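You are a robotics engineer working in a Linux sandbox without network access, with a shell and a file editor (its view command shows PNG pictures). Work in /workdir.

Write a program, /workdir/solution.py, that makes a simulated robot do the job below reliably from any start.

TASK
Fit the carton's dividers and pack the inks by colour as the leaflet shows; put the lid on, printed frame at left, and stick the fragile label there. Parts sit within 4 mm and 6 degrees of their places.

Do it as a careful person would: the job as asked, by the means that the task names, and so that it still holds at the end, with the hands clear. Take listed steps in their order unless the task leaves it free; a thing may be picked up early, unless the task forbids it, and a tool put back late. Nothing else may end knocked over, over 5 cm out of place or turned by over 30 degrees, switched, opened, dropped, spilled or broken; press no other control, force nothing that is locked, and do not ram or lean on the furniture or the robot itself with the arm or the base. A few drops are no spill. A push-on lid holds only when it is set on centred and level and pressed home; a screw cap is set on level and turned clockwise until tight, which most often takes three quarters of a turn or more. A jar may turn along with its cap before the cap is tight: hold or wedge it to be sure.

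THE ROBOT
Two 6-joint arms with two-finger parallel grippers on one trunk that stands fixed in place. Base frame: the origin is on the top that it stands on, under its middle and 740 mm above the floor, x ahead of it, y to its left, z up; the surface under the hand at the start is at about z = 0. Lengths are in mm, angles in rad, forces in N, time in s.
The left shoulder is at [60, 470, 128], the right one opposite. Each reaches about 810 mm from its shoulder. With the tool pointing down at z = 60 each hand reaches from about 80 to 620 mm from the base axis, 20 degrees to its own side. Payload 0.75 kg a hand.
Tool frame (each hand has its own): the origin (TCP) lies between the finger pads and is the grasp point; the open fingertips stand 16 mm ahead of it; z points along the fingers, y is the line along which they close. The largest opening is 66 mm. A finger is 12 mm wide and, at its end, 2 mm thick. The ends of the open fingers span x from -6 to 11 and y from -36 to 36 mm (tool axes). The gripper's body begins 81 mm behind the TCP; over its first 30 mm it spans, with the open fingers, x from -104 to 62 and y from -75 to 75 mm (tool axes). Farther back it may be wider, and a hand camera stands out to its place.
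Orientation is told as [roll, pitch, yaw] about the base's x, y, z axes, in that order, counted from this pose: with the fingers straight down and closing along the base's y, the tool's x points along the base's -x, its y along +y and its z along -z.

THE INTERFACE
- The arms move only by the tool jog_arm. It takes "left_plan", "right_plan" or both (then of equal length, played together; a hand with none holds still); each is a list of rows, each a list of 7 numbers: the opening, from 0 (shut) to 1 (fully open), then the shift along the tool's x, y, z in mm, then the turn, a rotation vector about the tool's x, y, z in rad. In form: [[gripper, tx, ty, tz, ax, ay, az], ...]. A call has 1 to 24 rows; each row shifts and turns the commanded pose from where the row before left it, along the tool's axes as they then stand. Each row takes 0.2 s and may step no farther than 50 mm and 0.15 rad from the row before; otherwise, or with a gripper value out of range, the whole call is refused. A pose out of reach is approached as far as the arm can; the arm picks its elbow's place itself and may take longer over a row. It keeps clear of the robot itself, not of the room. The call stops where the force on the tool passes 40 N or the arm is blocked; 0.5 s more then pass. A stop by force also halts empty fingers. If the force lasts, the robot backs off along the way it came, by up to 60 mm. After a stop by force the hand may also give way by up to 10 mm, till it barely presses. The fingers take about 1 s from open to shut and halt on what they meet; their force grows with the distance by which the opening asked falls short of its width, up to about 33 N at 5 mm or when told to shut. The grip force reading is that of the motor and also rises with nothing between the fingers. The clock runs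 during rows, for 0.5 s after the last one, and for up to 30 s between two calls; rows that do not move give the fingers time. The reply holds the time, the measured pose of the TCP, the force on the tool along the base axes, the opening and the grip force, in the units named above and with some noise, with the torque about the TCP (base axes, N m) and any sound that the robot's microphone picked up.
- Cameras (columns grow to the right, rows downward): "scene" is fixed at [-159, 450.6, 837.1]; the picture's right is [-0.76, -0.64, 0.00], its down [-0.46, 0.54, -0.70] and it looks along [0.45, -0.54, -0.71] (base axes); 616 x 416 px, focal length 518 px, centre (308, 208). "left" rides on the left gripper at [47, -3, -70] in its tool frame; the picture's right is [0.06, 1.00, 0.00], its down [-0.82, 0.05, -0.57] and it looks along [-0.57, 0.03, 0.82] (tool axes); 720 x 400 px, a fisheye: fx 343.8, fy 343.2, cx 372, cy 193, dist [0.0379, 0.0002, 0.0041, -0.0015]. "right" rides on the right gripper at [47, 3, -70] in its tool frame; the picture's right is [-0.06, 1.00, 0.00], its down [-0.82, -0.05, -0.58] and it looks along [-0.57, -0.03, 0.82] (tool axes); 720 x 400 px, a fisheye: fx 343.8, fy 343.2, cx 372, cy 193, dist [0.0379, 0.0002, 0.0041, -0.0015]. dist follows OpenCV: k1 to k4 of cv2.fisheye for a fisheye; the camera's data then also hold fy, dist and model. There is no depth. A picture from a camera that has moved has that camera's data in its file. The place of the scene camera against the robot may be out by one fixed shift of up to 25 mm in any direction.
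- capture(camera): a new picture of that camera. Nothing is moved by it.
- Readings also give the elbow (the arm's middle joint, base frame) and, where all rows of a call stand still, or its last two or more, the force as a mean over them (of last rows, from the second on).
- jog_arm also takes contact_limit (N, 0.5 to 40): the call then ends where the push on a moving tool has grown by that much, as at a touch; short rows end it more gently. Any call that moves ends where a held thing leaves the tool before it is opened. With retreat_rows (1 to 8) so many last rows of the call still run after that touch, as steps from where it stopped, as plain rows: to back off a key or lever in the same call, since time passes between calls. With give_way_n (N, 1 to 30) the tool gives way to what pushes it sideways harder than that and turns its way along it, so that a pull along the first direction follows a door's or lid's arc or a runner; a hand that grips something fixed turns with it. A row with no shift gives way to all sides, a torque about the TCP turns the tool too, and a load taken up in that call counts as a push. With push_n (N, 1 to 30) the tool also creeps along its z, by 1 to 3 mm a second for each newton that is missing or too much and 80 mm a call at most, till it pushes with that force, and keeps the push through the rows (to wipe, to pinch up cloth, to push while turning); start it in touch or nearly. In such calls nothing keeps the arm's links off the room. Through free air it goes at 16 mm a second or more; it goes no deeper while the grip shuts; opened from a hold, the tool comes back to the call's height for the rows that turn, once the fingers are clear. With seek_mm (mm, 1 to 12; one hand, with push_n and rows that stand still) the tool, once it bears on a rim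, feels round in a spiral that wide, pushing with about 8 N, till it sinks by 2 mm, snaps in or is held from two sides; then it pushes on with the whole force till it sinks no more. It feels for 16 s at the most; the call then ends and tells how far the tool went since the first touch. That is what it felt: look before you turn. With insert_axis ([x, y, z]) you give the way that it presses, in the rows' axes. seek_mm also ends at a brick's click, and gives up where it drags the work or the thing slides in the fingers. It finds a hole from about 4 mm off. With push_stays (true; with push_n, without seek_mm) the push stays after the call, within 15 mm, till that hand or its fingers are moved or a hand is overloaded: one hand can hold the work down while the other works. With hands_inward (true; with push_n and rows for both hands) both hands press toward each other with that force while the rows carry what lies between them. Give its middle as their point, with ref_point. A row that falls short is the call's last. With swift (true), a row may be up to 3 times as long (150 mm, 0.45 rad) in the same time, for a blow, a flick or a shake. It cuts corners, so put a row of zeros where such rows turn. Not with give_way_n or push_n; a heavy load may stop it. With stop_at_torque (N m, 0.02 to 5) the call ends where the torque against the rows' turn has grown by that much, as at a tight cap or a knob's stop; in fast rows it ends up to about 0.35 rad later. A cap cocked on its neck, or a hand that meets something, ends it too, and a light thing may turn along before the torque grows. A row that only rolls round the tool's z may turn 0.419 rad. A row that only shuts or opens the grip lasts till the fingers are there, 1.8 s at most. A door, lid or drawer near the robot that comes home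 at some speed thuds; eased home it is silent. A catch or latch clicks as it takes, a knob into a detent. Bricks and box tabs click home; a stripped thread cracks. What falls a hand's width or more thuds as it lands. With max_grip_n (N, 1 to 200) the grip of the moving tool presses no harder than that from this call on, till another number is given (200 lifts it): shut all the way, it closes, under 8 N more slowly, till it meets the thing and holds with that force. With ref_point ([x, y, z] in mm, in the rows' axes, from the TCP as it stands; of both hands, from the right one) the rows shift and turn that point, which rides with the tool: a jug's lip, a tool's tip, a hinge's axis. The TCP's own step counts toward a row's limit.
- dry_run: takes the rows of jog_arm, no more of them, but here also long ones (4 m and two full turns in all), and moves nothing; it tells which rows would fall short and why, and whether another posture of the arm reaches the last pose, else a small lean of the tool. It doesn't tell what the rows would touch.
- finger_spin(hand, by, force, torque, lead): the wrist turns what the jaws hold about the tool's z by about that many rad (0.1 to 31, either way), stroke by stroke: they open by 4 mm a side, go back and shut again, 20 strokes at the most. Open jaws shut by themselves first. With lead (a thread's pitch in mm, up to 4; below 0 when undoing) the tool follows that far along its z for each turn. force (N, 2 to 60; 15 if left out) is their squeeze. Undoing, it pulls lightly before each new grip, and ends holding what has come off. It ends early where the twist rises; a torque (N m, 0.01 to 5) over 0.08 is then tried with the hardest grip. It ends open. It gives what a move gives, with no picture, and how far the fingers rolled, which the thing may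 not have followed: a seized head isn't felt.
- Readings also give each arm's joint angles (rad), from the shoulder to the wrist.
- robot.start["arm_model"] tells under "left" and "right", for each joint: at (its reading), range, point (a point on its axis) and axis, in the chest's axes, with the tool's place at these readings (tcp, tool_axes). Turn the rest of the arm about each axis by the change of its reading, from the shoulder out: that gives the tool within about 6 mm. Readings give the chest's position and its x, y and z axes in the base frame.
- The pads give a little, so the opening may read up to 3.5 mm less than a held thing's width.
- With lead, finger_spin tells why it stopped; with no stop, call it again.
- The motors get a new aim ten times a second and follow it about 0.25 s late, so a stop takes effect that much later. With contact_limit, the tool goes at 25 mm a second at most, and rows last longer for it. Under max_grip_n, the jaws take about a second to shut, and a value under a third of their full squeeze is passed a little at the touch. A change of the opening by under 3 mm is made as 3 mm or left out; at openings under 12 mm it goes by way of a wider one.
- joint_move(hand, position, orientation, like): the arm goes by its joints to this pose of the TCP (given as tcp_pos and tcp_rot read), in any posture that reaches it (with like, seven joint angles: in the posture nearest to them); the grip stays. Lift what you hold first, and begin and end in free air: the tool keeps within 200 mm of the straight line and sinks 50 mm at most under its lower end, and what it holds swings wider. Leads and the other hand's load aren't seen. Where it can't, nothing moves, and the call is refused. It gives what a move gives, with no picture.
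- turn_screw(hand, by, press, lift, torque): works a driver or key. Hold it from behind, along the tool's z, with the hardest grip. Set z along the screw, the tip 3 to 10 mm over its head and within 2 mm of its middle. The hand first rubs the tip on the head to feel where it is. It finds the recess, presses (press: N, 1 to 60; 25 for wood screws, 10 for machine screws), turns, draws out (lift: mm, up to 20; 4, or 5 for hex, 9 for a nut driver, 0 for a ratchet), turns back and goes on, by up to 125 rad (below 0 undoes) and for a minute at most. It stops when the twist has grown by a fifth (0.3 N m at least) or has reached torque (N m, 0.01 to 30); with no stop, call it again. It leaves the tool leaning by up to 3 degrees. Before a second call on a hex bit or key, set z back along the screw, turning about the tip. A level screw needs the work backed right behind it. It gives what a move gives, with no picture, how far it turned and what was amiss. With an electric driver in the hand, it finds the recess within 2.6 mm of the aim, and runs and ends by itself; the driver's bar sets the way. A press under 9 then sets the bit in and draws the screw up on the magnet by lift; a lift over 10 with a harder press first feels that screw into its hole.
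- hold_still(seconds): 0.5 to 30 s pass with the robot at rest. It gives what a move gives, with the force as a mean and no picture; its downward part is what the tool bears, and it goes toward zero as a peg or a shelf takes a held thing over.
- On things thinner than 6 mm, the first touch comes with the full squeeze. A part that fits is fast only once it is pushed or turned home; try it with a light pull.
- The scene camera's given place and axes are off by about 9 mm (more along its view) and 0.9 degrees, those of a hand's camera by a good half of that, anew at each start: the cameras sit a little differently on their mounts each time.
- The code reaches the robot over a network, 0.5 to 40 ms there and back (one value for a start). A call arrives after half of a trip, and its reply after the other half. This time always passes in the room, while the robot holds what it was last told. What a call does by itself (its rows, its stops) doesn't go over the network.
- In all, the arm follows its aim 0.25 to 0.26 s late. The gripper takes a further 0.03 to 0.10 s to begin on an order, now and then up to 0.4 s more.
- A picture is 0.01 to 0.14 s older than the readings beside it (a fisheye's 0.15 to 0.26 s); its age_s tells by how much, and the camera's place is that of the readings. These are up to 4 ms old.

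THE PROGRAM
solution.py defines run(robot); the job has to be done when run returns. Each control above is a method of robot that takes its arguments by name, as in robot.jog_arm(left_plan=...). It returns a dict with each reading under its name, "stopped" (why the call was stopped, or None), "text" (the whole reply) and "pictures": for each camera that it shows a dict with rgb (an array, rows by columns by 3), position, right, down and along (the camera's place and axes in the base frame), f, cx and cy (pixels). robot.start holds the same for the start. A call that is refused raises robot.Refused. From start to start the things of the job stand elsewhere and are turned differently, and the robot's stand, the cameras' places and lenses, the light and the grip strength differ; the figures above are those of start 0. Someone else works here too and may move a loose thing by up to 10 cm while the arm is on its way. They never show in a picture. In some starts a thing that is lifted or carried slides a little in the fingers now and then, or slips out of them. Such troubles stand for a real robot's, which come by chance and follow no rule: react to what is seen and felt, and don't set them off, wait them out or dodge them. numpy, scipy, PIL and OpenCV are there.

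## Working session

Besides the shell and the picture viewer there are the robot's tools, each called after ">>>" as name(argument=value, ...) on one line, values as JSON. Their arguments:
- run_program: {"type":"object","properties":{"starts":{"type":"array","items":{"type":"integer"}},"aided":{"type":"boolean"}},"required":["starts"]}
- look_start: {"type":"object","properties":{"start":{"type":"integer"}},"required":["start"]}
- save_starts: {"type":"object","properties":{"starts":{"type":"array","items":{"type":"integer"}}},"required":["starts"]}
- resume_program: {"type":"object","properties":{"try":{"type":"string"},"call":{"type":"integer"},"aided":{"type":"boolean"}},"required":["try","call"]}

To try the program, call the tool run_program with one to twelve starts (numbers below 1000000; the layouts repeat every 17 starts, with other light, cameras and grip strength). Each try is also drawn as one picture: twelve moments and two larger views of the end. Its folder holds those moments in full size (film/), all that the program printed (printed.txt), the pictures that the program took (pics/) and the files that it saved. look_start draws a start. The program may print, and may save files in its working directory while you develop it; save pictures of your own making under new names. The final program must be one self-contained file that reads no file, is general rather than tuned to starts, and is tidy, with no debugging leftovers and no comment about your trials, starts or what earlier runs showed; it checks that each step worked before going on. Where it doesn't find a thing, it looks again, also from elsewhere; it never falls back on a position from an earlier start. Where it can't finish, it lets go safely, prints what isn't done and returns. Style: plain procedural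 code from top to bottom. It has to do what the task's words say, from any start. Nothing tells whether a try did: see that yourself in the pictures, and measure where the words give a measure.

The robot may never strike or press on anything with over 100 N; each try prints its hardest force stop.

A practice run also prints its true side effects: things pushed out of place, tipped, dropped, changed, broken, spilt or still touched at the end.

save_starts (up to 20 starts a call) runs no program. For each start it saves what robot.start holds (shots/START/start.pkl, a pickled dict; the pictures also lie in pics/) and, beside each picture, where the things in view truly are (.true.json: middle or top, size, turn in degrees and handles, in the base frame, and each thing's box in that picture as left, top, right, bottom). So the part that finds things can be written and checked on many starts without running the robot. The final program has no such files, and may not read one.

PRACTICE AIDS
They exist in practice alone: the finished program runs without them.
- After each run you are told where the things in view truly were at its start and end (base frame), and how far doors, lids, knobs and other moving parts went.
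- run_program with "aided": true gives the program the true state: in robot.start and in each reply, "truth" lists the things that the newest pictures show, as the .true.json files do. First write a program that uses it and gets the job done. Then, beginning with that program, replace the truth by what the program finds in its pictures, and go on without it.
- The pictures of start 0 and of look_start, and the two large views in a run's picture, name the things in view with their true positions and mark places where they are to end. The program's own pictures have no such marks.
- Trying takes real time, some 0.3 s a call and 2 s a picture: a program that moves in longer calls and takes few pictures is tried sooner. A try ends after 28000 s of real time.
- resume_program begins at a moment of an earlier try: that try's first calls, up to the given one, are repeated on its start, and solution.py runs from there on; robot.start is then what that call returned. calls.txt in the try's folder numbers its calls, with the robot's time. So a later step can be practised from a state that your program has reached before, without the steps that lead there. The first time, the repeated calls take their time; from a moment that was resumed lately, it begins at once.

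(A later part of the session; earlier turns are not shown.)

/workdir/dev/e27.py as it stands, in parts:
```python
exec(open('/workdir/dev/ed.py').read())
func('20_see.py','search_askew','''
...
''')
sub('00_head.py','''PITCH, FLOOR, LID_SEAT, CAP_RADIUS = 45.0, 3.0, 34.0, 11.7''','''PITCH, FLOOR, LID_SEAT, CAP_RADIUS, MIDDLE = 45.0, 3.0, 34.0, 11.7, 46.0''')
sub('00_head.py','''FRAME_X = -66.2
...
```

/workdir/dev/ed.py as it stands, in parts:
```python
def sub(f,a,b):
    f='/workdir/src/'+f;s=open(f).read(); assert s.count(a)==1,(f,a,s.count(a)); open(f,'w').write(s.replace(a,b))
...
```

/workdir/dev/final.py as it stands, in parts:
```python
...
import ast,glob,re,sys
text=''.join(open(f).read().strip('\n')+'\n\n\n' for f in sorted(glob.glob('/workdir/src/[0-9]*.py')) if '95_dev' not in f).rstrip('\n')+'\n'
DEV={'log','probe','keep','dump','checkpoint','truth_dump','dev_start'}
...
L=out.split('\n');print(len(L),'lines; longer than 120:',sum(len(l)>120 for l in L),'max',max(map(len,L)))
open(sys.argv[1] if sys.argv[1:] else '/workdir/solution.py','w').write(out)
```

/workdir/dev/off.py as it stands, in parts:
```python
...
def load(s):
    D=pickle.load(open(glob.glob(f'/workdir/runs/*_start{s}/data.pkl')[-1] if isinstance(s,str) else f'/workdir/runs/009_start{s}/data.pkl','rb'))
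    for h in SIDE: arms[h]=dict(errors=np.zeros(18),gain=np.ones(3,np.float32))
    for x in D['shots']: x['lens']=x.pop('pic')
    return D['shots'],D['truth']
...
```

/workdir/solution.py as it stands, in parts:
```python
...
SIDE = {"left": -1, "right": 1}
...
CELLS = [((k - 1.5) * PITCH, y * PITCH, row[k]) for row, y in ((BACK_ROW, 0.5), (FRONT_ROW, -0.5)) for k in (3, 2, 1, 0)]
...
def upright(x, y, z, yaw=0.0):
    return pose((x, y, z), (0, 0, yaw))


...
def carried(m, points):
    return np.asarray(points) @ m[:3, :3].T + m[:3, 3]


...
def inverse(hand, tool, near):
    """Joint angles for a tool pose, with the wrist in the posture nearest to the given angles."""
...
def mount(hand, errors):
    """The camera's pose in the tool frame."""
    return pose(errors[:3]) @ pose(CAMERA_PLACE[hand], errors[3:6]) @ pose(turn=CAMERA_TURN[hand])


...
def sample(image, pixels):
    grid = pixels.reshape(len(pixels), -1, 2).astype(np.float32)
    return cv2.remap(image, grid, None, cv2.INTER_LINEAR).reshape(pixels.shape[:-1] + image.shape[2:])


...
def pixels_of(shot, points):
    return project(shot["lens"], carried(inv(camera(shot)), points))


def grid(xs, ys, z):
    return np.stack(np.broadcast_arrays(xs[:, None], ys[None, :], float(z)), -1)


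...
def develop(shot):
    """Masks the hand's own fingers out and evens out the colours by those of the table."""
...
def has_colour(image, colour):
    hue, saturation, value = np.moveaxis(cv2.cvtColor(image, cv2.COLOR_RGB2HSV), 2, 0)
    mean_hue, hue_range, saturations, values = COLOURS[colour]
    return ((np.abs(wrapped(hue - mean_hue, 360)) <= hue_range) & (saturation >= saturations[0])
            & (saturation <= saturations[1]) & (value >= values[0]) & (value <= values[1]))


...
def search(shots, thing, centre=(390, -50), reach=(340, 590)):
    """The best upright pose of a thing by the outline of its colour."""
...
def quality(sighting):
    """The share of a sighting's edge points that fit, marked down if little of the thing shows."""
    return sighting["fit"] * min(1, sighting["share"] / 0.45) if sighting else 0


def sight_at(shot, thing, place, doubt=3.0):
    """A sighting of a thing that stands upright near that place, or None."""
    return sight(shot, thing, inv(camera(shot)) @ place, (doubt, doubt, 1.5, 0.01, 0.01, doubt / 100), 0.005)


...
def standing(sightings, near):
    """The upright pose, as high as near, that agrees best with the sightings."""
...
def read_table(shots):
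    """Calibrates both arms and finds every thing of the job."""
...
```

```bash
cd /workdir && cat > dev/v5.py <<'EOF'
"""Same vision results from two builds?"""
import pickle,sys,glob,numpy as np
out=[]
for f in sys.argv[1:]:
    G={};exec(open(f).read(),G)
    D=pickle.load(open('/workdir/runs/038_start82/data.pkl','rb'))
    for h in G['SIDE']: G['arms'][h]=dict(errors=np.zeros(18),gain=np.float32(1))
    shots=D['shots'];G['read_table'](shots)
    r=[t['pose'] for t in G['things']]
    for t in (G['things'][-1],G['world']['lid']):
        p,fit=G['search_askew'](shots[8:14] if t['kind']=='bottle' else shots[:6],t,100);r+=[p,np.full((4,4),fit)];print(t['kind'],round(fit,2),G['is_over'](p[:3,3],G['world']['carton']))
    r+=G['free_places'](G['things'][-1],40)[:3]
    out.append(np.array(r))
print(abs(out[0]-out[1]).max())
EOF
python3 dev/v5.py /tmp/before.py /tmp/final.py; sed -n 1,115p /tmp/final.py
```

```text
bottle 1.39 False
lid 0.7 False
bottle 1.39 False
lid 0.7 False
1.7222371620144032
"""Packs eight ink bottles into a carton with dividers, puts the lid on and sticks the fragile label on it.

The hands first photograph the table from several sides. The edges of the things in these pictures give
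both the things' places and the errors of the arms' readings. Every step then looks again from close by.
Poses are 4 x 4 matrices in mm; a thing's own frame lies at the middle of its foot, x along its length.
"""
import cv2
import numpy as np
from numpy.linalg import inv, norm
from scipy.linalg import block_diag
from scipy.optimize import least_squares
from scipy.spatial.transform import Rotation

# The robot.
SIDE = {"left": -1, "right": 1}
OTHER = {"left": "right", "right": "left"}
SHOULDER = {hand: np.array([60.0, -470.0 * side, 128.0]) for hand, side in SIDE.items()}
ELBOW_OFFSET, LINK, HAND, REACH = 59.55, 300.0, 199.8, 592.0
FAR_EDGE, EASY_REACH = 560.0, (260, -15)
JOINT_LOW = np.array([-2.9, -1.7, 0.5, -2.9, -1.7, -2.95])
JOINT_HIGH = np.array([2.9, 1.17, 2.95, 2.9, 2.1, 2.95])
ERROR_SPREAD = np.repeat([7, 0.015, 0.015, 0.05, 5, 0.004], 3)
CAMERA_PLACE = {hand: (47.25, 2.75 * side, -69.8) for hand, side in SIDE.items()}
CAMERA_TURN = {hand: Rotation.from_matrix(np.transpose([[-0.06 * side, 0.998, 0], [-0.817, -0.049 * side, -0.575],
                                                        [-0.574, -0.035 * side, 0.818]])).as_rotvec()
               for hand, side in SIDE.items()}
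FULL_OPENING = 66.0
PAD = np.array([2.5, 0.0, 8.0])
# A finger in the tool frame, y counted from its pad: its silhouette, the rim of what it hides, and balls that hold it.
FINGER = np.array([[16.5, 20.7, -27.5], [8.46, 0.15, 15.5], [-1.63, 0, 14.9], [-19.7, 5.05, -35]])
FINGER_RIM = np.array([[24, 130, -37], [21, 24, -37], [9, -0.3, 16], [-2, -0.5, 15], [-23, 5.5, -45], [-30, 7.5, -65]])
FINGER_BALLS = np.array([[3, 1, 11, 4], [3, 4, 0, 7], [0, 9, -18, 13], [14, 16, -42, 16], [-14, 16, -42, 16],
                         [0, 18, -65, 26]])
BODY_BALLS = np.array([[0, 55, -96, 24], [0, -55, -96, 24], [0, 0, -100, 36], [55, 0, -84, 30], [-82, 0, -105, 28],
                       [0, 0, -150, 45], [0, 0, -200, 45]])

# The things. Plan: rectangles (x, y, length, width) that show their colour at the heights in levels. Bodies: blocks
# (x, y, length, width, rounding, height) to keep clear of. Width: where the fingers take it. Rise: the first, straight
# lift. Carry: the hand's height on the way. Way in: shifts along it, heights and tilts that lead into its seat.
CARTON, LID, LABEL = (189, 93, 55), (198, 102, 50), (46, 74, 0.3)
PITCH, FLOOR, LID_SEAT, CAP_RADIUS, MIDDLE = 45.0, 3.0, 34.0, 11.7, 46.0
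SET_DOWN, INTO_CELL = [(0, 48, 0), (0, 14, 0)], [(0, 92, 0), (0, 57, 0), (0, 34, 0)]
KINDS = {
    "carton": dict(plan=[(0, 0, 189, 93)], levels=(2, 53), cell=4, period=180, foot=3, view=250, width=3, squeeze=12,
                   rise=10, carry=142, way_in=SET_DOWN,
                   bodies=[(0, 0, 189, 93, 0, 3), (-93, 0, 3, 93, 0, 55), (93, 0, 3, 93, 0, 55),
                           (0, -45, 189, 3, 0, 55), (0, 45, 189, 3, 0, 55)]),
    "long divider": dict(plan=[(0, 0, 181, 3)], levels=(19, 39), cell=3, period=180, foot=6, view=200, width=3,
                         squeeze=25, rise=20, carry=145, bodies=[(0, 0, 181, 3, 0, 46)],
                         way_in=[(0, 100, 0.2), (0, 72, 0.2), (0, 56, 0.2), (-3, 53, 0.12), (-6, 49, 0.05),
                                 (-8, 42, 0.02)]),
    "short divider": dict(plan=[(0, 0, 85, 3)], levels=(19, 39), cell=3, period=180, foot=6, view=170, width=3,
                          squeeze=25, rise=20, carry=145, bodies=[(0, 0, 85, 3, 0, 46)],
                          way_in=[(0, 90, 0), (0, 56, 0)]),
    "bottle": dict(plan=[(0, 0, 16, 16)], levels=(63, 75), cell=2.5, period=1, foot=0, view=160, width=23.5, squeeze=25,
                   rise=10, carry=172, way_in=INTO_CELL, bodies=[(0, 0, 0, 0, 19, 54), (0, 0, 0, 0, 12, 78)]),
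    "lid": dict(plan=[(0, 0, 198, 102)], levels=(3, 48), cell=4, period=180, foot=0, view=250, width=10, squeeze=33,
                rise=10, carry=174, way_in=[(0, 61, 0), (0, 26, 0)],
                bodies=[(0, 0, 198, 102, 0, 50), (0, 0, 64, 10, 0, 75)]),
    "label": dict(plan=[(0, 0, 46, 74)], levels=(0,), cell=2, period=180, foot=75.3, view=160, width=0.3, squeeze=25,
                  rise=45, carry=190, way_in=[(0, 35, 0), (0, 0, 0)], bodies=[(0, 0, 46, 74, 0, 1)]),
    "rack": dict(plan=[(0, 0, 181, 3), (0, -38, 85, 3), (0, -76, 85, 3), (0, -114, 85, 3)], levels=(9, 39), cell=4,
                 period=360, foot=6, bodies=[(0, -57, 60, 145, 0, 15)]),
    "mat": dict(plan=[(0, 0, 245, 150)], levels=(3,), cell=4, period=180, foot=0, covered=0,
                bodies=[(0, 0, 245, 150, 0, 3)]),
    "feeder": dict(bodies=[(0, 0, 120, 118, 0, 75)]),
    "trunk": dict(bodies=[(0, 0, 0, 0, 58, 70), (0, 0, 0, 0, 40, 900), (60, 470, 0, 0, 70, 170),
                          (60, -470, 0, 0, 70, 170)]),
    "guard": dict(bodies=[(60, 470, 0, 0, 120, 100), (60, -470, 0, 0, 120, 100)]),
}
# The zones round its shoulders that the robot keeps its hands out of.
GUARD = {"kind": "guard", "pose": np.eye(4)}
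# Where a thing is aimed when it has come down on a rim: a little off its seat, to one side after another.
SIDESTEPS = [(0, 0), (0, 0), (0, 0), (0, 1.8), (0, -1.8), (1.8, 0), (-1.8, 0)]

# The leaflet, seen from the carton's printed side: the inks from left to right, and the middle of the lid's frame.
BACK_ROW, FRONT_ROW = ("green", "blue", "red", "yellow"), ("red", "yellow", "green", "blue")
CELLS = [((k - 1.5) * PITCH, y * PITCH, row[k])
         for row, y in ((BACK_ROW, 0.5), (FRONT_ROW, -0.5)) for k in (3, 2, 1, 0)]
FRAME_X = -66.2

# Colours: hue, its range, saturations, values; and the mixes of red, green and blue that bring out an edge.
TABLE_COLOUR = np.array([123.0, 154.0, 134.0])
COLOURS = {"card": (35, 22, (0.2, 0.78), (30, 400)), "white": (0, 180, (0, 0.12), (120, 500)),
           "navy": (212, 25, (0.15, 0.7), (20, 130)), "red": (0, 16, (0.25, 1), (70, 500)),
           "green": (138, 20, (0.36, 1), (60, 500)), "blue": (212, 18, (0.3, 1), (85, 500)),
           "yellow": (64, 21, (0.3, 1), (85, 500)), "black": (0, 180, (0, 0.16), (0, 110)),
           "glass": (0, 180, (0.4, 1), (0, 500)), "pale": (0, 180, (0, 0.16), (85, 500)),
           "tinted": (0, 180, (0.13, 1), (0, 500))}
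CARD, BRIGHT, WHITE = np.array([[1, 0, -1], [0.7, 0.4, 0.1], [1, -0.9, 0.5]])
INK = {"red": np.array([1, -0.5, -0.5]), "green": np.array([-0.8, 1.1, -0.3]),
       "blue": np.array([-0.8, -0.1, 1]), "yellow": np.array([0.6, 0.6, -1])}

# Places, headings and leans of the hands for the first pictures.
SURVEY = {
    "left": [(190, 400, 260, 0, 0), (350, 280, 230, 0, 0), (170, 190, 260, -0.3, 0.15), (220, 50, 210, 0, 0),
             (330, 60, 220, 1.4, 0), (300, 220, 230, -1.57, 0.1), (400, 130, 200, -2.5, 0),
             (300, 270, 180, -1.45, 0.7)],
    "right": [(190, -400, 260, 0, 0), (390, -470, 230, 0, 0), (330, -330, 260, -1.4, 0), (350, -230, 230, 0, 0),
              (170, -190, 260, 0.3, 0.15), (220, -50, 210, 0, 0), (330, -60, 220, -1.4, 0), (300, -220, 230, 1.57, 0.1),
              (400, -130, 200, 2.5, 0), (400, -330, 230, 2.7, 0), (300, -470, 250, 2.6, 0),
              (300, -270, 180, 1.45, 0.7)],
}
UP = np.array([0.0, 0.0, 1.0])

world, arms, things = {}, {}, []


class Stuck(Exception):
    """The job cannot go on."""


class Slipped(Exception):
    """A hand has lost what it held."""
```

```bash
cd /workdir && echo "print(abs(out[0]-out[1]).max((1,2)).round(3));print(abs(out[0]-out[1])[:,:3,3].max(1).round(3))" >> dev/v5.py && python3 dev/v5.py /tmp/before.py /tmp/final.py
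```

```text
bottle 1.39 False
lid 0.7 False
bottle 1.39 False
lid 0.7 False
1.7222371620144032
[0.000e+00 0.000e+00 0.000e+00 0.000e+00 0.000e+00 0.000e+00 0.000e+00
 0.000e+00 0.000e+00 0.000e+00 4.000e-03 5.000e-03 7.000e-03 5.000e-03
 2.500e-02 5.000e-03 0.000e+00 4.000e-03 1.722e+00 1.000e-03 0.000e+00
 0.000e+00 0.000e+00 0.000e+00 0.000e+00]
[0.    0.    0.    0.    0.    0.    0.    0.    0.    0.    0.004 0.005
 0.007 0.005 0.025 0.005 0.    0.004 0.564 0.001 0.    0.    0.    0.
 0.   ]
```

```bash
cd /workdir && python3 - <<'EOF'
exec(open('/workdir/dev/ed.py').read())
H='00_head.py'
sub(H,'FAR_EDGE, EASY_REACH = 560.0, (260, -15)\n','')
sub(H,'ERROR_SPREAD =','''# How far ahead the hands should go at most, and the place that both of them reach best.
FAR_EDGE, EASY_REACH = 560.0, (260, -15)
# The likely size of the errors of a camera's mount, of the joints' zeros and of an arm's base; the mounts as given.
ERROR_SPREAD =''')
sub(H,'''PITCH, FLOOR, LID_SEAT''','''PITCH, FLOOR, LID_SEAT''')
s=open('/workdir/src/'+H).read();a=s.index('# The things. Plan');b=s.index('KINDS = {')
sub(H,s[a:b],'''# The things: sizes; the cells' pitch, the heights of the carton's floor, of the lid's rim on it and of a thing's middle.
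CARTON, LID, LABEL, CAP_RADIUS = (189, 93, 55), (198, 102, 50), (46, 74, 0.3), 11.7
PITCH, FLOOR, LID_SEAT, MIDDLE = 45.0, 3.0, 34.0, 46.0
# Plan: rectangles (x, y, length, width) that show a thing's colour at the heights in levels. Bodies: blocks
# (x, y, length, width, rounding, height) to keep clear of. Width: where the fingers take it. Rise: the first, straight
# lift. Carry: the hand's height on the way. Way in: shifts along it, heights and tilts that lead into its seat.
SET_DOWN, INTO_CELL = [(0, 48, 0), (0, 14, 0)], [(0, 92, 0), (0, 57, 0), (0, 34, 0)]
''')
sub(H,"# The things: sizes; the cells' pitch, the heights of the carton's floor, of the lid's rim on it and of a thing's middle.","# The things: sizes; the cells' pitch; the heights of the carton's floor, of the seated lid and of a thing's middle.")
sub(H,'world, arms, things = {}, {}, []','''# What is known as the job goes on: the robot's last reply and the single things by kind, each arm's state, all things.
world, arms, things = {}, {}, []''')
EOF
export OMP_NUM_THREADS=1 OPENBLAS_NUM_THREADS=1
python3 dev/mock.py 5 && python3 dev/final.py && cp solution.py dev/sol_039_final.py && grep -nE "log\(|probe|keep\(|dump|pickle|signal|open\(|DEV|dbg|truth|checkpoint" solution.py; python3 -c "import solution" && sed -n '/the job$/,$p' solution.py
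```

```text
5 721s [] [l hand/carton lid -4@651 rub_down] [r hand/carton lid -4@610 stick_label]
unused top: set()
1622 lines; longer than 120: 0 max 120
867:    return np.diff(np.percentile(np.log(colours[..., 0] / colours[..., 1]), [25, 90]))[0]
# ---------------------------------------------------------------- the job

def survey():
    """Finds all things of the job, from other places if one is missing."""
    for shift in (0, 20, -20):
        shots = take_pictures(shift)
        try:
            return read_table(shots)
        except Stuck as trouble:
            print("Looking again;", trouble)
    raise Stuck("the things of the job were not all found")


def pack(undone):
    """Does the job step by step, and strikes each step off the list."""
    survey()
    carton, lid = world["carton"], world["lid"]
    move(carton, carton_goal())
    long, *shorts = [thing for thing in things if "divider" in thing["kind"]]
    fit_in(long, upright(0, 0, FLOOR))
    for short, x in zip(shorts, (PITCH, 0, -PITCH)):
        fit_in(short, upright(x, 0, FLOOR, np.pi / 2))
    undone.remove("dividers")
    pack_inks()
    undone.remove("inks")
    fit_in(lid, upright(0, 0, LID_SEAT))
    things[:] = apart_from(carton) + [lid]
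    undone.remove("lid")
    stick_label()
    undone.remove("label")


def clear_away(robot):
    """Puts back whatever a hand still holds, and takes both hands out of the way."""
    for hand in sorted(SIDE, key=lambda hand: not arms[hand]["holds"]):
        try:
            plan = arms[hand]["holds"]
            if plan:
                put_down(plan, plan["from"], plan["turn from"])
            park(hand)
        except (Stuck, Slipped, robot.Refused):
            print("The", hand, "hand could not be cleared away.")


def run(robot):
    world.update(robot=robot, reply=robot.start)
    for hand in SIDE:
        arms[hand] = {"errors": np.zeros(18), "gain": np.float32(1), "opening": FULL_OPENING, "holds": None,
                      "at": np.zeros(6), "way": np.zeros(6)}
        take_bearings(hand)
    undone = ["dividers", "inks", "lid", "label"]
    try:
        clear_away(robot)
        pack(undone)
    except Exception as trouble:  # Whatever stops the job, the hands are to let go safely.
        print("Not done:", ", ".join(undone), "-", trouble)
    clear_away(robot)
```

>>> run_program(starts=[92,93,94,95,96,97,98,99,100,101,102,103])

```text
start 92: the program ran to its end; ended at 869 s after 535 calls; force stops 0; side effects: none; picture: runs/039_start92/film.png
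truly, at the start (base frame, mm): shallow carton middle [293.0, 54.0, 31.0], turned 96.0 degrees; long divider middle [322.0, 285.0, 29.0], turned -90.0 degrees; short divider middle [284.0, 285.0, 29.0], turned -90.0 degrees; short divider middle [246.0, 285.0, 29.0], turned -90.0 degrees; short divider middle [208.0, 285.0, 29.0], turned -90.0 degrees; red ink bottle middle [476.0, -159.0, 39.0], turned 92.0 degrees; yellow ink bottle middle [249.0, -156.0, 39.0], turned -64.0 degrees; green ink bottle middle [337.0, -148.0, 39.0], turned -175.0 degrees; blue ink bottle middle [369.0, -388.0, 39.0], turned 50.0 degrees; green ink bottle middle [140.0, 16.0, 39.0], turned 142.0 degrees; blue ink bottle middle [151.0, -151.0, 39.0], turned 87.0 degrees; red ink bottle middle [249.0, -343.0, 39.0], turned 15.0 degrees; yellow ink bottle middle [405.0, -276.0, 39.0], turned 150.0 degrees; carton lid middle [488.0, 373.0, 38.0], turned 27.0 degrees; fragile label middle [400.0, 10.0, 75.0], turned -90.0 degrees; label feeder middle [446.0, 10.0, 38.0], turned -90.0 degrees
truly, at the end (base frame, mm): shallow carton middle [255.0, -20.0, 30.0], turned -91.0 degrees; carton lid middle [256.0, -21.0, 74.0], turned -91.0 degrees; fragile label middle [258.0, 47.0, 88.0], turned -90.0 degrees; desk clock middle [245.0, 522.0, 38.0], turned -180.0 degrees; drying capsule middle [365.0, 525.0, 12.0], turned -90.0 degrees; foam corner middle [235.0, 613.0, 15.0], turned -90.0 degrees; corner post middle [465.0, 522.0, 50.0], turned -90.0 degrees; foam corner middle [365.0, 613.0, 15.0], turned -90.0 degrees; corner post middle [465.0, 588.0, 50.0], turned -90.0 degrees; foam corner middle [235.0, 705.0, 15.0], turned -90.0 degrees; corner post middle [465.0, 654.0, 50.0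], turned -90.0 degrees; foam corner middle [365.0, 705.0, 15.0], turned -90.0 degrees; corner post middle [465.0, 720.0, 50.0], turned -90.0 degrees

start 93: the program ran to its end; ended at 885 s after 548 calls; force stops 0; side effects: none; picture: runs/039_start93/film.png
truly, at the start (base frame, mm): shallow carton middle [303.0, 21.0, 31.0], turned -93.0 degrees; long divider middle [372.0, 285.0, 29.0], turned -90.0 degrees; short divider middle [334.0, 285.0, 29.0], turned -90.0 degrees; short divider middle [296.0, 285.0, 29.0], turned -90.0 degrees; short divider middle [258.0, 285.0, 29.0], turned -90.0 degrees; red ink bottle middle [427.0, -387.0, 39.0], turned 113.0 degrees; yellow ink bottle middle [421.0, -217.0, 39.0], turned -74.0 degrees; green ink bottle middle [448.0, -101.0, 39.0], turned -96.0 degrees; blue ink bottle middle [262.0, -225.0, 39.0], turned -86.0 degrees; green ink bottle middle [181.0, -46.0, 39.0], turned -97.0 degrees; blue ink bottle middle [249.0, -153.0, 39.0], turned -123.0 degrees; red ink bottle middle [379.0, -149.0, 39.0], turned -81.0 degrees; yellow ink bottle middle [285.0, -294.0, 39.0], turned 75.0 degrees; carton lid middle [466.0, 303.0, 38.0], turned -98.0 degrees; fragile label middle [415.0, 12.0, 75.0], turned -92.0 degrees; label feeder middle [461.0, 10.0, 38.0], turned -92.0 degrees
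truly, at the end (base frame, mm): shallow carton middle [271.0, -25.0, 30.0], turned -92.0 degrees; carton lid middle [271.0, -27.0, 74.0], turned -92.0 degrees; fragile label middle [273.0, 39.0, 88.0], turned -91.0 degrees; desk clock middle [295.0, 522.0, 38.0], turned -180.0 degrees; foam corner middle [285.0, 613.0, 15.0], turned -90.0 degrees; drying capsule middle [415.0, 525.0, 12.0], turned -90.0 degrees; foam corner middle [415.0, 613.0, 15.0], turned -90.0 degrees; corner post middle [515.0, 522.0, 50.0], turned -90.0 degrees; foam corner middle [285.0, 705.0, 15.0], turned -90.0 degrees; corner post middle [515.0, 588.0, 50.0], turned -90.0 degrees; foam corner middle [415.0, 705.0, 15.0], turned -90.0 degrees; corner post middle [515.0, 654.0, 50.0], turned -90.0 degrees

start 94: the program ran to its end; ended at 930 s after 563 calls; force stops 0; side effects: none; picture: runs/039_start94/film.png
truly, at the start (base frame, mm): shallow carton middle [290.0, -32.0, 31.0], turned -26.0 degrees; long divider middle [372.0, 285.0, 29.0], turned -90.0 degrees; short divider middle [334.0, 285.0, 29.0], turned -90.0 degrees; short divider middle [296.0, 285.0, 29.0], turned -90.0 degrees; short divider middle [258.0, 285.0, 29.0], turned -90.0 degrees; red ink bottle middle [492.0, -172.0, 39.0], turned -179.0 degrees; yellow ink bottle middle [339.0, -301.0, 39.0], turned -70.0 degrees; green ink bottle middle [263.0, -419.0, 39.0], turned 125.0 degrees; blue ink bottle middle [554.0, -221.0, 39.0], turned -5.0 degrees; green ink bottle middle [424.0, -166.0, 39.0], turned -168.0 degrees; blue ink bottle middle [191.0, -345.0, 39.0], turned -33.0 degrees; red ink bottle middle [358.0, -383.0, 39.0], turned -117.0 degrees; yellow ink bottle middle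 [90.0, -181.0, 39.0], turned -16.0 degrees; carton lid middle [569.0, 391.0, 38.0], turned -13.0 degrees; fragile label middle [443.0, 48.0, 75.0], turned -95.0 degrees; label feeder middle [489.0, 44.0, 38.0], turned -95.0 degrees
truly, at the end (base frame, mm): shallow carton middle [272.0, -23.0, 30.0], turned -90.0 degrees; carton lid middle [273.0, -24.0, 74.0], turned -90.0 degrees; fragile label middle [274.0, 42.0, 88.0], turned -89.0 degrees; desk clock middle [295.0, 522.0, 38.0], turned -180.0 degrees; foam corner middle [285.0, 613.0, 15.0], turned -90.0 degrees; drying capsule middle [415.0, 525.0, 12.0], turned -90.0 degrees; foam corner middle [415.0, 613.0, 15.0], turned -90.0 degrees; foam corner middle [285.0, 705.0, 15.0], turned -90.0 degrees; corner post middle [515.0, 522.0, 50.0], turned -90.0 degrees; corner post middle [515.0, 588.0, 50.0], turned -90.0 degrees; foam corner middle [415.0, 705.0, 15.0], turned -90.0 degrees; corner post middle [515.0, 654.0, 50.0], turned -90.0 degrees

start 95: the program ran to its end; ended at 843 s after 514 calls; force stops 0; side effects: none; picture: runs/039_start95/film.png
truly, at the start (base frame, mm): shallow carton middle [294.0, -42.0, 31.0], turned -178.0 degrees; long divider middle [372.0, 285.0, 29.0], turned -90.0 degrees; short divider middle [334.0, 285.0, 29.0], turned -90.0 degrees; short divider middle [296.0, 285.0, 29.0], turned -90.0 degrees; short divider middle [258.0, 285.0, 29.0], turned -90.0 degrees; red ink bottle middle [449.0, -204.0, 39.0], turned -145.0 degrees; yellow ink bottle middle [141.0, -140.0, 39.0], turned 114.0 degrees; green ink bottle middle [518.0, -222.0, 39.0], turned 96.0 degrees; blue ink bottle middle [361.0, -207.0, 39.0], turned -10.0 degrees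; green ink bottle middle [263.0, -157.0, 39.0], turned -82.0 degrees; blue ink bottle middle [405.0, -131.0, 39.0], turned -100.0 degrees; red ink bottle middle [414.0, -320.0, 39.0], turned 115.0 degrees; yellow ink bottle middle [266.0, -330.0, 39.0], turned -52.0 degrees; carton lid middle [497.0, 378.0, 38.0], turned -82.0 degrees; fragile label middle [450.0, 10.0, 75.0], turned -90.0 degrees; label feeder middle [496.0, 10.0, 38.0], turned -90.0 degrees
truly, at the end (base frame, mm): shallow carton middle [281.0, -25.0, 30.0], turned -91.0 degrees; carton lid middle [282.0, -26.0, 74.0], turned -91.0 degrees; fragile label middle [282.0, 40.0, 88.0], turned -90.0 degrees; desk clock middle [295.0, 522.0, 38.0], turned -180.0 degrees; foam corner middle [285.0, 613.0, 15.0], turned -90.0 degrees; drying capsule middle [415.0, 525.0, 12.0], turned -90.0 degrees; foam corner middle [415.0, 613.0, 15.0], turned -90.0 degrees; corner post middle [515.0, 522.0, 50.0], turned -90.0 degrees; corner post middle [515.0, 588.0, 50.0], turned -90.0 degrees; foam corner middle [415.0, 705.0, 15.0], turned -90.0 degrees; corner post middle [515.0, 654.0, 50.0], turned -90.0 degrees

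start 96: the program ran to its end; ended at 1021 s after 625 calls; force stops 0; side effects: none; picture: runs/039_start96/film.png
truly, at the start (base frame, mm): shallow carton middle [316.0, -68.0, 31.0], turned -43.0 degrees; long divider middle [372.0, 235.0, 29.0], turned -90.0 degrees; short divider middle [334.0, 235.0, 29.0], turned -90.0 degrees; short divider middle [296.0, 235.0, 29.0], turned -90.0 degrees; short divider middle [258.0, 235.0, 29.0], turned -90.0 degrees; red ink bottle middle [479.0, -177.0, 39.0], turned -48.0 degrees; yellow ink bottle middle [158.0, -178.0, 39.0], turned -62.0 degrees; green ink bottle middle [247.0, -230.0, 39.0], turned -30.0 degrees; blue ink bottle middle [443.0, -329.0, 39.0], turned 63.0 degrees; green ink bottle middle [503.0, -261.0, 39.0], turned 30.0 degrees; blue ink bottle middle [339.0, -290.0, 39.0], turned 82.0 degrees; red ink bottle middle [179.0, -333.0, 39.0], turned 117.0 degrees; yellow ink bottle middle [262.0, -470.0, 39.0], turned 24.0 degrees; carton lid middle [472.0, 246.0, 38.0], turned 100.0 degrees; fragile label middle [450.0, -40.0, 75.0], turned -90.0 degrees; label feeder middle [496.0, -40.0, 38.0], turned -90.0 degrees
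truly, at the end (base frame, mm): shallow carton middle [282.0, 32.0, 30.0], turned -91.0 degrees; carton lid middle [283.0, 31.0, 74.0], turned -91.0 degrees; fragile label middle [286.0, 98.0, 88.0], turned -91.0 degrees; drying capsule middle [415.0, 475.0, 12.0], turned -90.0 degrees; corner post middle [515.0, 472.0, 50.0], turned -90.0 degrees

start 97: the program ran to its end; ended at 1187 s after 664 calls; force stops 0; side effects: none; picture: runs/039_start97/film.png
truly, at the start (base frame, mm): shallow carton middle [290.0, 40.0, 31.0], turned -174.0 degrees; long divider middle [372.0, 285.0, 29.0], turned -90.0 degrees; short divider middle [334.0, 285.0, 29.0], turned -90.0 degrees; short divider middle [296.0, 285.0, 29.0], turned -90.0 degrees; short divider middle [258.0, 285.0, 29.0], turned -90.0 degrees; red ink bottle middle [130.0, -74.0, 39.0], turned 30.0 degrees; yellow ink bottle middle [355.0, -411.0, 39.0], turned -9.0 degrees; green ink bottle middle [146.0, -201.0, 39.0], turned 87.0 degrees; blue ink bottle middle [325.0, -263.0, 39.0], turned -30.0 degrees; green ink bottle middle [487.0, -184.0, 39.0], turned 110.0 degrees; blue ink bottle middle [413.0, -135.0, 39.0], turned -5.0 degrees; red ink bottle middle [310.0, -329.0, 39.0], turned 93.0 degrees; yellow ink bottle middle [239.0, -268.0, 39.0], turned 82.0 degrees; carton lid middle [572.0, 364.0, 38.0], turned 137.0 degrees; fragile label middle [438.0, 74.0, 75.0], turned -82.0 degrees; label feeder middle [483.0, 80.0, 38.0], turned -82.0 degrees
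truly, at the end (base frame, mm): shallow carton middle [275.0, -28.0, 30.0], turned -90.0 degrees; carton lid middle [275.0, -29.0, 74.0], turned -90.0 degrees; fragile label middle [275.0, 36.0, 88.0], turned -90.0 degrees; desk clock middle [295.0, 522.0, 38.0], turned -180.0 degrees; foam corner middle [285.0, 613.0, 15.0], turned -90.0 degrees; drying capsule middle [415.0, 525.0, 12.0], turned -90.0 degrees; foam corner middle [415.0, 613.0, 15.0], turned -90.0 degrees; corner post middle [515.0, 522.0, 50.0], turned -90.0 degrees; foam corner middle [285.0, 705.0, 15.0], turned -90.0 degrees; corner post middle [515.0, 588.0, 50.0], turned -90.0 degrees; foam corner middle [415.0, 705.0, 15.0], turned -90.0 degrees; corner post middle [515.0, 654.0, 50.0], turned -90.0 degrees

start 98: the program ran to its end; ended at 986 s after 590 calls; force stops 0; side effects: none; picture: runs/039_start98/film.png
truly, at the start (base frame, mm): shallow carton middle [343.0, -127.0, 31.0], turned 92.0 degrees; long divider middle [372.0, 135.0, 29.0], turned -90.0 degrees; short divider middle [334.0, 135.0, 29.0], turned -90.0 degrees; short divider middle [296.0, 135.0, 29.0], turned -90.0 degrees; short divider middle [258.0, 135.0, 29.0], turned -90.0 degrees; red ink bottle middle [258.0, -385.0, 39.0], turned 129.0 degrees; yellow ink bottle middle [174.0, -323.0, 39.0], turned 137.0 degrees; green ink bottle middle [102.0, -345.0, 39.0], turned 96.0 degrees; blue ink bottle middle [362.0, -389.0, 39.0], turned -156.0 degrees; green ink bottle middle [251.0, -552.0, 39.0], turned -77.0 degrees; blue ink bottle middle [481.0, -381.0, 39.0], turned -168.0 degrees; red ink bottle middle [450.0, -120.0, 39.0], turned 35.0 degrees; yellow ink bottle middle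 [157.0, -96.0, 39.0], turned 80.0 degrees; carton lid middle [569.0, 191.0, 38.0], turned -165.0 degrees; fragile label middle [443.0, -251.0, 75.0], turned -87.0 degrees; foam corner middle [415.0, 463.0, 15.0], turned -90.0 degrees
truly, at the end (base frame, mm): shallow carton middle [281.0, -48.0, 30.0], turned -91.0 degrees; carton lid middle [281.0, -50.0, 74.0], turned -91.0 degrees; fragile label middle [281.0, 17.0, 88.0], turned -91.0 degrees; desk clock middle [295.0, 372.0, 38.0], turned -180.0 degrees; drying capsule middle [415.0, 375.0, 12.0], turned -90.0 degrees; corner post middle [515.0, 438.0, 50.0], turned -90.0 degrees; corner post middle [515.0, 372.0, 50.0], turned -90.0 degrees; corner post middle [515.0, 504.0, 50.0], turned -90.0 degrees; label feeder middle [489.0, -249.0, 38.0], turned -87.0 degrees

start 99: the program ran to its end; ended at 1250 s after 734 calls; force stops 0; side effects: none; picture: runs/039_start99/film.png
truly, at the start (base frame, mm): shallow carton middle [307.0, 59.0, 31.0], turned 98.0 degrees; long divider middle [372.0, 285.0, 29.0], turned -90.0 degrees; short divider middle [334.0, 285.0, 29.0], turned -90.0 degrees; short divider middle [296.0, 285.0, 29.0], turned -90.0 degrees; short divider middle [258.0, 285.0, 29.0], turned -90.0 degrees; red ink bottle middle [431.0, -297.0, 39.0], turned -148.0 degrees; yellow ink bottle middle [286.0, -238.0, 39.0], turned -101.0 degrees; green ink bottle middle [369.0, -221.0, 39.0], turned 103.0 degrees; blue ink bottle middle [112.0, -72.0, 39.0], turned -100.0 degrees; green ink bottle middle [118.0, 90.0, 39.0], turned -159.0 degrees; blue ink bottle middle [439.0, -366.0, 39.0], turned 165.0 degrees; red ink bottle middle [221.0, -157.0, 39.0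], turned -129.0 degrees; yellow ink bottle middle [514.0, -181.0, 39.0], turned 143.0 degrees; carton lid middle [462.0, 333.0, 38.0], turned -95.0 degrees; fragile label middle [420.0, 8.0, 75.0], turned -88.0 degrees; label feeder middle [466.0, 10.0, 38.0], turned -88.0 degrees
truly, at the end (base frame, mm): shallow carton middle [279.0, 74.0, 30.0], turned -93.0 degrees; carton lid middle [279.0, 73.0, 74.0], turned -93.0 degrees; fragile label middle [281.0, 139.0, 88.0], turned -94.0 degrees; desk clock middle [295.0, 522.0, 38.0], turned -180.0 degrees; foam corner middle [285.0, 613.0, 15.0], turned -90.0 degrees; drying capsule middle [415.0, 525.0, 12.0], turned -90.0 degrees; foam corner middle [415.0, 613.0, 15.0], turned -90.0 degrees; corner post middle [515.0, 522.0, 50.0], turned -90.0 degrees; foam corner middle [285.0, 705.0, 15.0], turned -90.0 degrees; corner post middle [515.0, 588.0, 50.0], turned -90.0 degrees; foam corner middle [415.0, 705.0, 15.0], turned -90.0 degrees; corner post middle [515.0, 654.0, 50.0], turned -90.0 degrees

start 100: the program ran to its end; ended at 908 s after 566 calls; force stops 0; side effects: none; picture: runs/039_start100/film.png
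truly, at the start (base frame, mm): shallow carton middle [301.0, -8.0, 31.0], turned 175.0 degrees; long divider middle [372.0, 285.0, 29.0], turned -90.0 degrees; short divider middle [334.0, 285.0, 29.0], turned -90.0 degrees; short divider middle [296.0, 285.0, 29.0], turned -90.0 degrees; short divider middle [258.0, 285.0, 29.0], turned -90.0 degrees; red ink bottle middle [286.0, -149.0, 39.0], turned -164.0 degrees; yellow ink bottle middle [390.0, -321.0, 39.0], turned -144.0 degrees; green ink bottle middle [419.0, 137.0, 39.0], turned 96.0 degrees; blue ink bottle middle [500.0, -163.0, 39.0], turned -3.0 degrees; green ink bottle middle [87.0, -248.0, 39.0], turned 55.0 degrees; blue ink bottle middle [442.0, -172.0, 39.0], turned 99.0 degrees; red ink bottle middle [147.0, 99.0, 39.0], turned 124.0 degrees; yellow ink bottle middle [197.0, -129.0, 39.0], turned 119.0 degrees; carton lid middle [491.0, 376.0, 38.0], turned -68.0 degrees; fragile label middle [445.0, -11.0, 75.0], turned -87.0 degrees; label feeder middle [491.0, -9.0, 38.0], turned -87.0 degrees
truly, at the end (base frame, mm): shallow carton middle [277.0, 49.0, 30.0], turned -91.0 degrees; carton lid middle [277.0, 48.0, 74.0], turned -91.0 degrees; fragile label middle [278.0, 114.0, 88.0], turned -92.0 degrees; desk clock middle [295.0, 522.0, 38.0], turned -180.0 degrees; foam corner middle [285.0, 613.0, 15.0], turned -90.0 degrees; drying capsule middle [415.0, 525.0, 12.0], turned -90.0 degrees; foam corner middle [415.0, 613.0, 15.0], turned -90.0 degrees; corner post middle [515.0, 522.0, 50.0], turned -90.0 degrees; foam corner middle [285.0, 705.0, 15.0], turned -90.0 degrees; corner post middle [515.0, 588.0, 50.0], turned -90.0 degrees; foam corner middle [415.0, 705.0, 15.0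], turned -90.0 degrees; corner post middle [515.0, 654.0, 50.0], turned -90.0 degrees

start 101: the program ran to its end; ended at 931 s after 575 calls; force stops 0; side effects: none; picture: runs/039_start101/film.png
truly, at the start (base frame, mm): shallow carton middle [269.0, -1.0, 31.0], turned 37.0 degrees; long divider middle [322.0, 235.0, 29.0], turned -90.0 degrees; short divider middle [284.0, 235.0, 29.0], turned -90.0 degrees; short divider middle [246.0, 235.0, 29.0], turned -90.0 degrees; short divider middle [208.0, 235.0, 29.0], turned -90.0 degrees; red ink bottle middle [300.0, -342.0, 39.0], turned -23.0 degrees; yellow ink bottle middle [120.0, -109.0, 39.0], turned 90.0 degrees; green ink bottle middle [171.0, -198.0, 39.0], turned -52.0 degrees; blue ink bottle middle [305.0, -245.0, 39.0], turned -125.0 degrees; green ink bottle middle [403.0, -309.0, 39.0], turned 173.0 degrees; blue ink bottle middle [463.0, -176.0, 39.0], turned -64.0 degrees; red ink bottle middle [105.0, 13.0, 39.0], turned -122.0 degrees; yellow ink bottle middle [218.0, -348.0, 39.0], turned 15.0 degrees; carton lid middle [470.0, 283.0, 38.0], turned 11.0 degrees; fragile label middle [400.0, -40.0, 75.0], turned -90.0 degrees; label feeder middle [446.0, -40.0, 38.0], turned -90.0 degrees
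truly, at the end (base frame, mm): shallow carton middle [260.0, 28.0, 30.0], turned -90.0 degrees; carton lid middle [260.0, 27.0, 74.0], turned -90.0 degrees; fragile label middle [260.0, 94.0, 88.0], turned -90.0 degrees; desk clock middle [245.0, 472.0, 38.0], turned -180.0 degrees; drying capsule middle [365.0, 475.0, 12.0], turned -90.0 degrees; foam corner middle [365.0, 563.0, 15.0], turned -90.0 degrees; corner post middle [465.0, 472.0, 50.0], turned -90.0 degrees; corner post middle [465.0, 538.0, 50.0], turned -90.0 degrees; corner post middle [465.0, 604.0, 50.0], turned -90.0 degrees

start 102: the program ran to its end; ended at 946 s after 585 calls; force stops 0; side effects: none; picture: runs/039_start102/film.png
truly, at the start (base frame, mm): shallow carton middle [272.0, -87.0, 31.0], turned -169.0 degrees; long divider middle [372.0, 235.0, 29.0], turned -90.0 degrees; short divider middle [334.0, 235.0, 29.0], turned -90.0 degrees; short divider middle [296.0, 235.0, 29.0], turned -90.0 degrees; short divider middle [258.0, 235.0, 29.0], turned -90.0 degrees; red ink bottle middle [299.0, -437.0, 39.0], turned 81.0 degrees; yellow ink bottle middle [173.0, -299.0, 39.0], turned -73.0 degrees; green ink bottle middle [92.0, -43.0, 39.0], turned 1.0 degrees; blue ink bottle middle [489.0, -151.0, 39.0], turned -26.0 degrees; green ink bottle middle [281.0, -265.0, 39.0], turned 112.0 degrees; blue ink bottle middle [388.0, -255.0, 39.0], turned 129.0 degrees; red ink bottle middle [225.0, -364.0, 39.0], turned -95.0 degrees; yellow ink bottle middle [494.0, -350.0, 39.0], turned -168.0 degrees; carton lid middle [585.0, 292.0, 38.0], turned -162.0 degrees; fragile label middle [442.0, -12.0, 75.0], turned -86.0 degrees; corner post middle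 [515.0, 472.0, 50.0], turned -90.0 degrees
truly, at the end (base frame, mm): shallow carton middle [273.0, 41.0, 30.0], turned -94.0 degrees; carton lid middle [274.0, 40.0, 74.0], turned -94.0 degrees; fragile label middle [277.0, 107.0, 88.0], turned -95.0 degrees; desk clock middle [295.0, 472.0, 38.0], turned -180.0 degrees; foam corner middle [285.0, 563.0, 15.0], turned -90.0 degrees; drying capsule middle [415.0, 475.0, 12.0], turned -90.0 degrees; foam corner middle [415.0, 563.0, 15.0], turned -90.0 degrees; corner post middle [515.0, 472.0, 50.0], turned -90.0 degrees; corner post middle [515.0, 538.0, 50.0], turned -90.0 degrees; foam corner middle [415.0, 655.0, 15.0], turned -90.0 degrees; corner post middle [515.0, 604.0, 50.0], turned -90.0 degrees

start 103: the program ran to its end; ended at 887 s after 535 calls; force stops 0; side effects: none; picture: runs/039_start103/film.png
truly, at the start (base frame, mm): shallow carton middle [291.0, -7.0, 31.0], turned 85.0 degrees; long divider middle [372.0, 235.0, 29.0], turned -90.0 degrees; short divider middle [334.0, 235.0, 29.0], turned -90.0 degrees; short divider middle [296.0, 235.0, 29.0], turned -90.0 degrees; short divider middle [258.0, 235.0, 29.0], turned -90.0 degrees; red ink bottle middle [402.0, -421.0, 39.0], turned -113.0 degrees; yellow ink bottle middle [274.0, -386.0, 39.0], turned 161.0 degrees; green ink bottle middle [150.0, -188.0, 39.0], turned 105.0 degrees; blue ink bottle middle [214.0, -279.0, 39.0], turned 89.0 degrees; green ink bottle middle [152.0, -29.0, 39.0], turned 0.0 degrees; blue ink bottle middle [185.0, -106.0, 39.0], turned 136.0 degrees; red ink bottle middle [280.0, -236.0, 39.0], turned 72.0 degrees; yellow ink bottle middle [485.0, -241.0, 39.0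], turned 177.0 degrees; carton lid middle [515.0, 334.0, 38.0], turned 109.0 degrees; fragile label middle [434.0, 69.0, 75.0], turned -110.0 degrees; label feeder middle [477.0, 53.0, 38.0], turned -110.0 degrees
truly, at the end (base frame, mm): shallow carton middle [288.0, -28.0, 30.0], turned -90.0 degrees; carton lid middle [289.0, -29.0, 74.0], turned -90.0 degrees; fragile label middle [288.0, 35.0, 88.0], turned -89.0 degrees; desk clock middle [295.0, 472.0, 38.0], turned -180.0 degrees; foam corner middle [285.0, 563.0, 15.0], turned -90.0 degrees; drying capsule middle [415.0, 475.0, 12.0], turned -90.0 degrees; foam corner middle [415.0, 563.0, 15.0], turned -90.0 degrees; foam corner middle [285.0, 655.0, 15.0], turned -90.0 degrees; corner post middle [515.0, 472.0, 50.0], turned -90.0 degrees; corner post middle [515.0, 538.0, 50.0], turned -90.0 degrees; foam corner middle [415.0, 655.0, 15.0], turned -90.0 degrees; corner post middle [515.0, 604.0, 50.0], turned -90.0 degrees; corner post middle [515.0, 670.0, 50.0], turned -90.0 degrees
```

```bash
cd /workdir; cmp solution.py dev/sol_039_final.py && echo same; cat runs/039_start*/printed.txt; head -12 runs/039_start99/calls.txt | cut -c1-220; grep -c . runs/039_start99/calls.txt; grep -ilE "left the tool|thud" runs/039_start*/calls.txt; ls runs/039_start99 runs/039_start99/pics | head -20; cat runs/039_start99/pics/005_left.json
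```

```text
same
1 3.6 s jog_arm
2 7.1 s jog_arm
3 8.7 s jog_arm
4 8.7 s capture
5 11.2 s jog_arm
6 11.3 s capture
7 13.8 s jog_arm
8 13.8 s capture
9 16.2 s jog_arm
10 16.2 s capture
11 20.0 s jog_arm
12 20.0 s capture
734
runs/039_start99:
calls.txt
film
film.png
pics
printed.txt
solution.py

runs/039_start99/pics:
000_left.json
000_left.png
000_right.json
000_right.png
000_scene.json
000_scene.png
005_left.json
005_left.png
007_left.json
007_left.png
010_left.json
{"position": [142.7, 398.4, 330.6], "right": [-0.0569, 0.9984, -0.004], "down": [0.8165, 0.0488, 0.5754], "along": [0.5746, 0.0295, -0.8179], "f": 343.8, "cx": 372.0, "cy": 193.0, "fy": 343.2, "dist": [0.0379, 0.0002, 0.0041, -0.0015], "model": "fisheye", "age_s": 0.232}
```

```bash
cd /workdir && cat > dev/v6.py <<'EOF'
"""From the pictures of a run of the final build: where the bottles and dividers sit in the carton. v6.py RUN start..."""
import sys,json,glob,pickle
ARG=sys.argv[1:]
exec(open('/workdir/solution.py').read())
np.set_printoptions(precision=1,suppress=True,linewidth=220)
def shot_of(f):
    hand=f.split('_')[-1][:-5];lens=json.load(open(f));lens['rgb']=cv2.imread(f[:-4]+'png')[...,::-1].copy()
    cam=np.eye(4);cam[:3,:3]=Rotation.from_matrix(np.transpose([lens['right'],lens['down'],lens['along']])).as_matrix();cam[:3,3]=lens['position']
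    return dict(hand=hand,lens=lens,opening=66.,q=inverse(hand,cam@inv(mount(hand,np.zeros(18))),np.zeros(6)),n=int(f.split('/')[-1].split('_')[0]))
for s in ARG[1:]:
    run='/workdir/runs/%s_start%s'%(ARG[0],s)
    F=sorted((f for f in glob.glob(run+'/pics/*.json') if '/000_' not in f and 'true' not in f),key=lambda f:int(f.split('/')[-1].split('_')[0]))
    for h in SIDE: arms[h]=dict(errors=np.zeros(18),gain=np.float32(1))
    read_table([shot_of(f) for f in F[:20]])
    C=world['carton'];C['pose']=upright(270,0,3,-np.pi/2);things[:]=[C]
    rows,best=[],None
    for f in F[::-1][:40]:
        sh=develop(shot_of(f))
        place=search([sh],C,(275,-15),(160,230));g=sight_at(sh,C,place,5)
        if quality(g)<0.6: continue
        P=standing([g],place);g=sight_at(sh,C,P,1.5);P=standing([g],P);off=[]
        for x,y,c in CELLS:
            b=dict(kind='bottle',colour=c,pose=P@upright(x,y,3));k=sight_at(sh,b,b['pose'],2)
            px=pixels_of(sh,carried(b['pose'],grid(np.arange(-5,6,2.5),np.arange(-5,6,2.5),78)))
            ok=quality(k)>0.75 and sample(has_colour(sh['image'],c).astype(np.float32),px).mean()>.5
            off.append(carried(inv(P),standing([k],b['pose'])[:3,3])[:2]-(x,y) if ok else (np.nan,np.nan))
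        off=np.array(off);n=np.isfinite(off[:,0]).sum()
        if n>=5:
            rows.append(off)
            if best is None or n>best[0] and best[0]<8:
                # view from above, at the caps' height: the carton's left at left, its back at the top
                pts=carried(P,grid(np.arange(-115,115,.6),np.arange(70,-70,-.6),70)).transpose(1,0,2)
                best=(n,sh['n'],sample(sh['image'],pixels_of(sh,pts)).clip(0,255).astype(np.uint8)[...,::-1].copy())
        if len(rows)>=4: break
    M=np.array([np.median([r[k] for r in rows if np.isfinite(r[k,0])][:3] or [(np.nan,np.nan)],0) for k in range(8)])
    print(s,'pic',best[1],'caps',best[0],'offsets',np.hypot(*M.T),flush=True)
    cv2.putText(best[2],str(s),(3,16),0,.6,(255,0,255),2);cv2.imwrite('/tmp/top_%s.png'%s,best[2])
EOF
export OMP_NUM_THREADS=1 OPENBLAS_NUM_THREADS=1
(timeout 500 python3 dev/v6.py 039 92 93 94 95 96 97 > /tmp/a.txt 2>&1 &); timeout 500 python3 dev/v6.py 039 98 99 100 101 102 103 > /tmp/b.txt 2>&1; sleep 15; cat /tmp/a.txt /tmp/b.txt; python3 - <<'EOF'
import cv2,numpy as np
I=[cv2.imread('/tmp/top_%d.png'%s) for s in range(92,104)]
cv2.imwrite('/workdir/view/tops.png',np.vstack([np.hstack(I[k:k+3]) for k in range(0,12,3)]))
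EOF
```

```text
Traceback (most recent call last):
  File "/workdir/dev/v6.py", line 36, in <module>
    print(s,'pic',best[1],'caps',best[0],'offsets',np.hypot(*M.T),flush=True)
                  ~~~~^^^
TypeError: 'NoneType' object is not subscriptable
Traceback (most recent call last):
  File "/workdir/dev/v6.py", line 36, in <module>
    print(s,'pic',best[1],'caps',best[0],'offsets',np.hypot(*M.T),flush=True)
                  ~~~~^^^
TypeError: 'NoneType' object is not subscriptable[ WARN:0@0.010] global loadsave.cpp:275 findDecoder imread_('/tmp/top_92.png'): can't open/read file: check file path/integrity
[ WARN:0@0.010] global loadsave.cpp:275 findDecoder imread_('/tmp/top_93.png'): can't open/read file: check file path/integrity
[ WARN:0@0.010] global loadsave.cpp:275 findDecoder imread_('/tmp/top_94.png'): can't open/read file: check file path/integrity
[ WARN:0@0.010] global loadsave.cpp:275 findDecoder imread_('/tmp/top_95.png'): can't open/read file: check file path/integrity
[ WARN:0@0.010] global loadsave.cpp:275 findDecoder imread_('/tmp/top_96.png'): can't open/read file: check file path/integrity
[ WARN:0@0.010] global loadsave.cpp:275 findDecoder imread_('/tmp/top_97.png'): can't open/read file: check file path/integrity
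[ WARN:0@0.010] global loadsave.cpp:275 findDecoder imread_('/tmp/top_98.png'): can't open/read file: check file path/integrity
[ WARN:0@0.010] global loadsave.cpp:275 findDecoder imread_('/tmp/top_99.png'): can't open/read file: check file path/integrity
[ WARN:0@0.010] global loadsave.cpp:275 findDecoder imread_('/tmp/top_100.png'): can't open/read file: check file path/integrity
[ WARN:0@0.010] global loadsave.cpp:275 findDecoder imread_('/tmp/top_101.png'): can't open/read file: check file path/integrity
[ WARN:0@0.010] global loadsave.cpp:275 findDecoder imread_('/tmp/top_102.png'): can't open/read file: check file path/integrity
[ WARN:0@0.010] global loadsave.cpp:275 findDecoder imread_('/tmp/top_103.png'): can't open/read file: check file path/integrity
Traceback (most recent call last):
  File "<stdin>", line 3, in <module>
cv2.error: OpenCV(4.12.0) :-1: error: (-5:Bad argument) in function 'imwrite'
> Overload resolution failed:
>  - img data type = object is not supported
>  - Expected Ptr<cv::UMat> for argument 'img'
```

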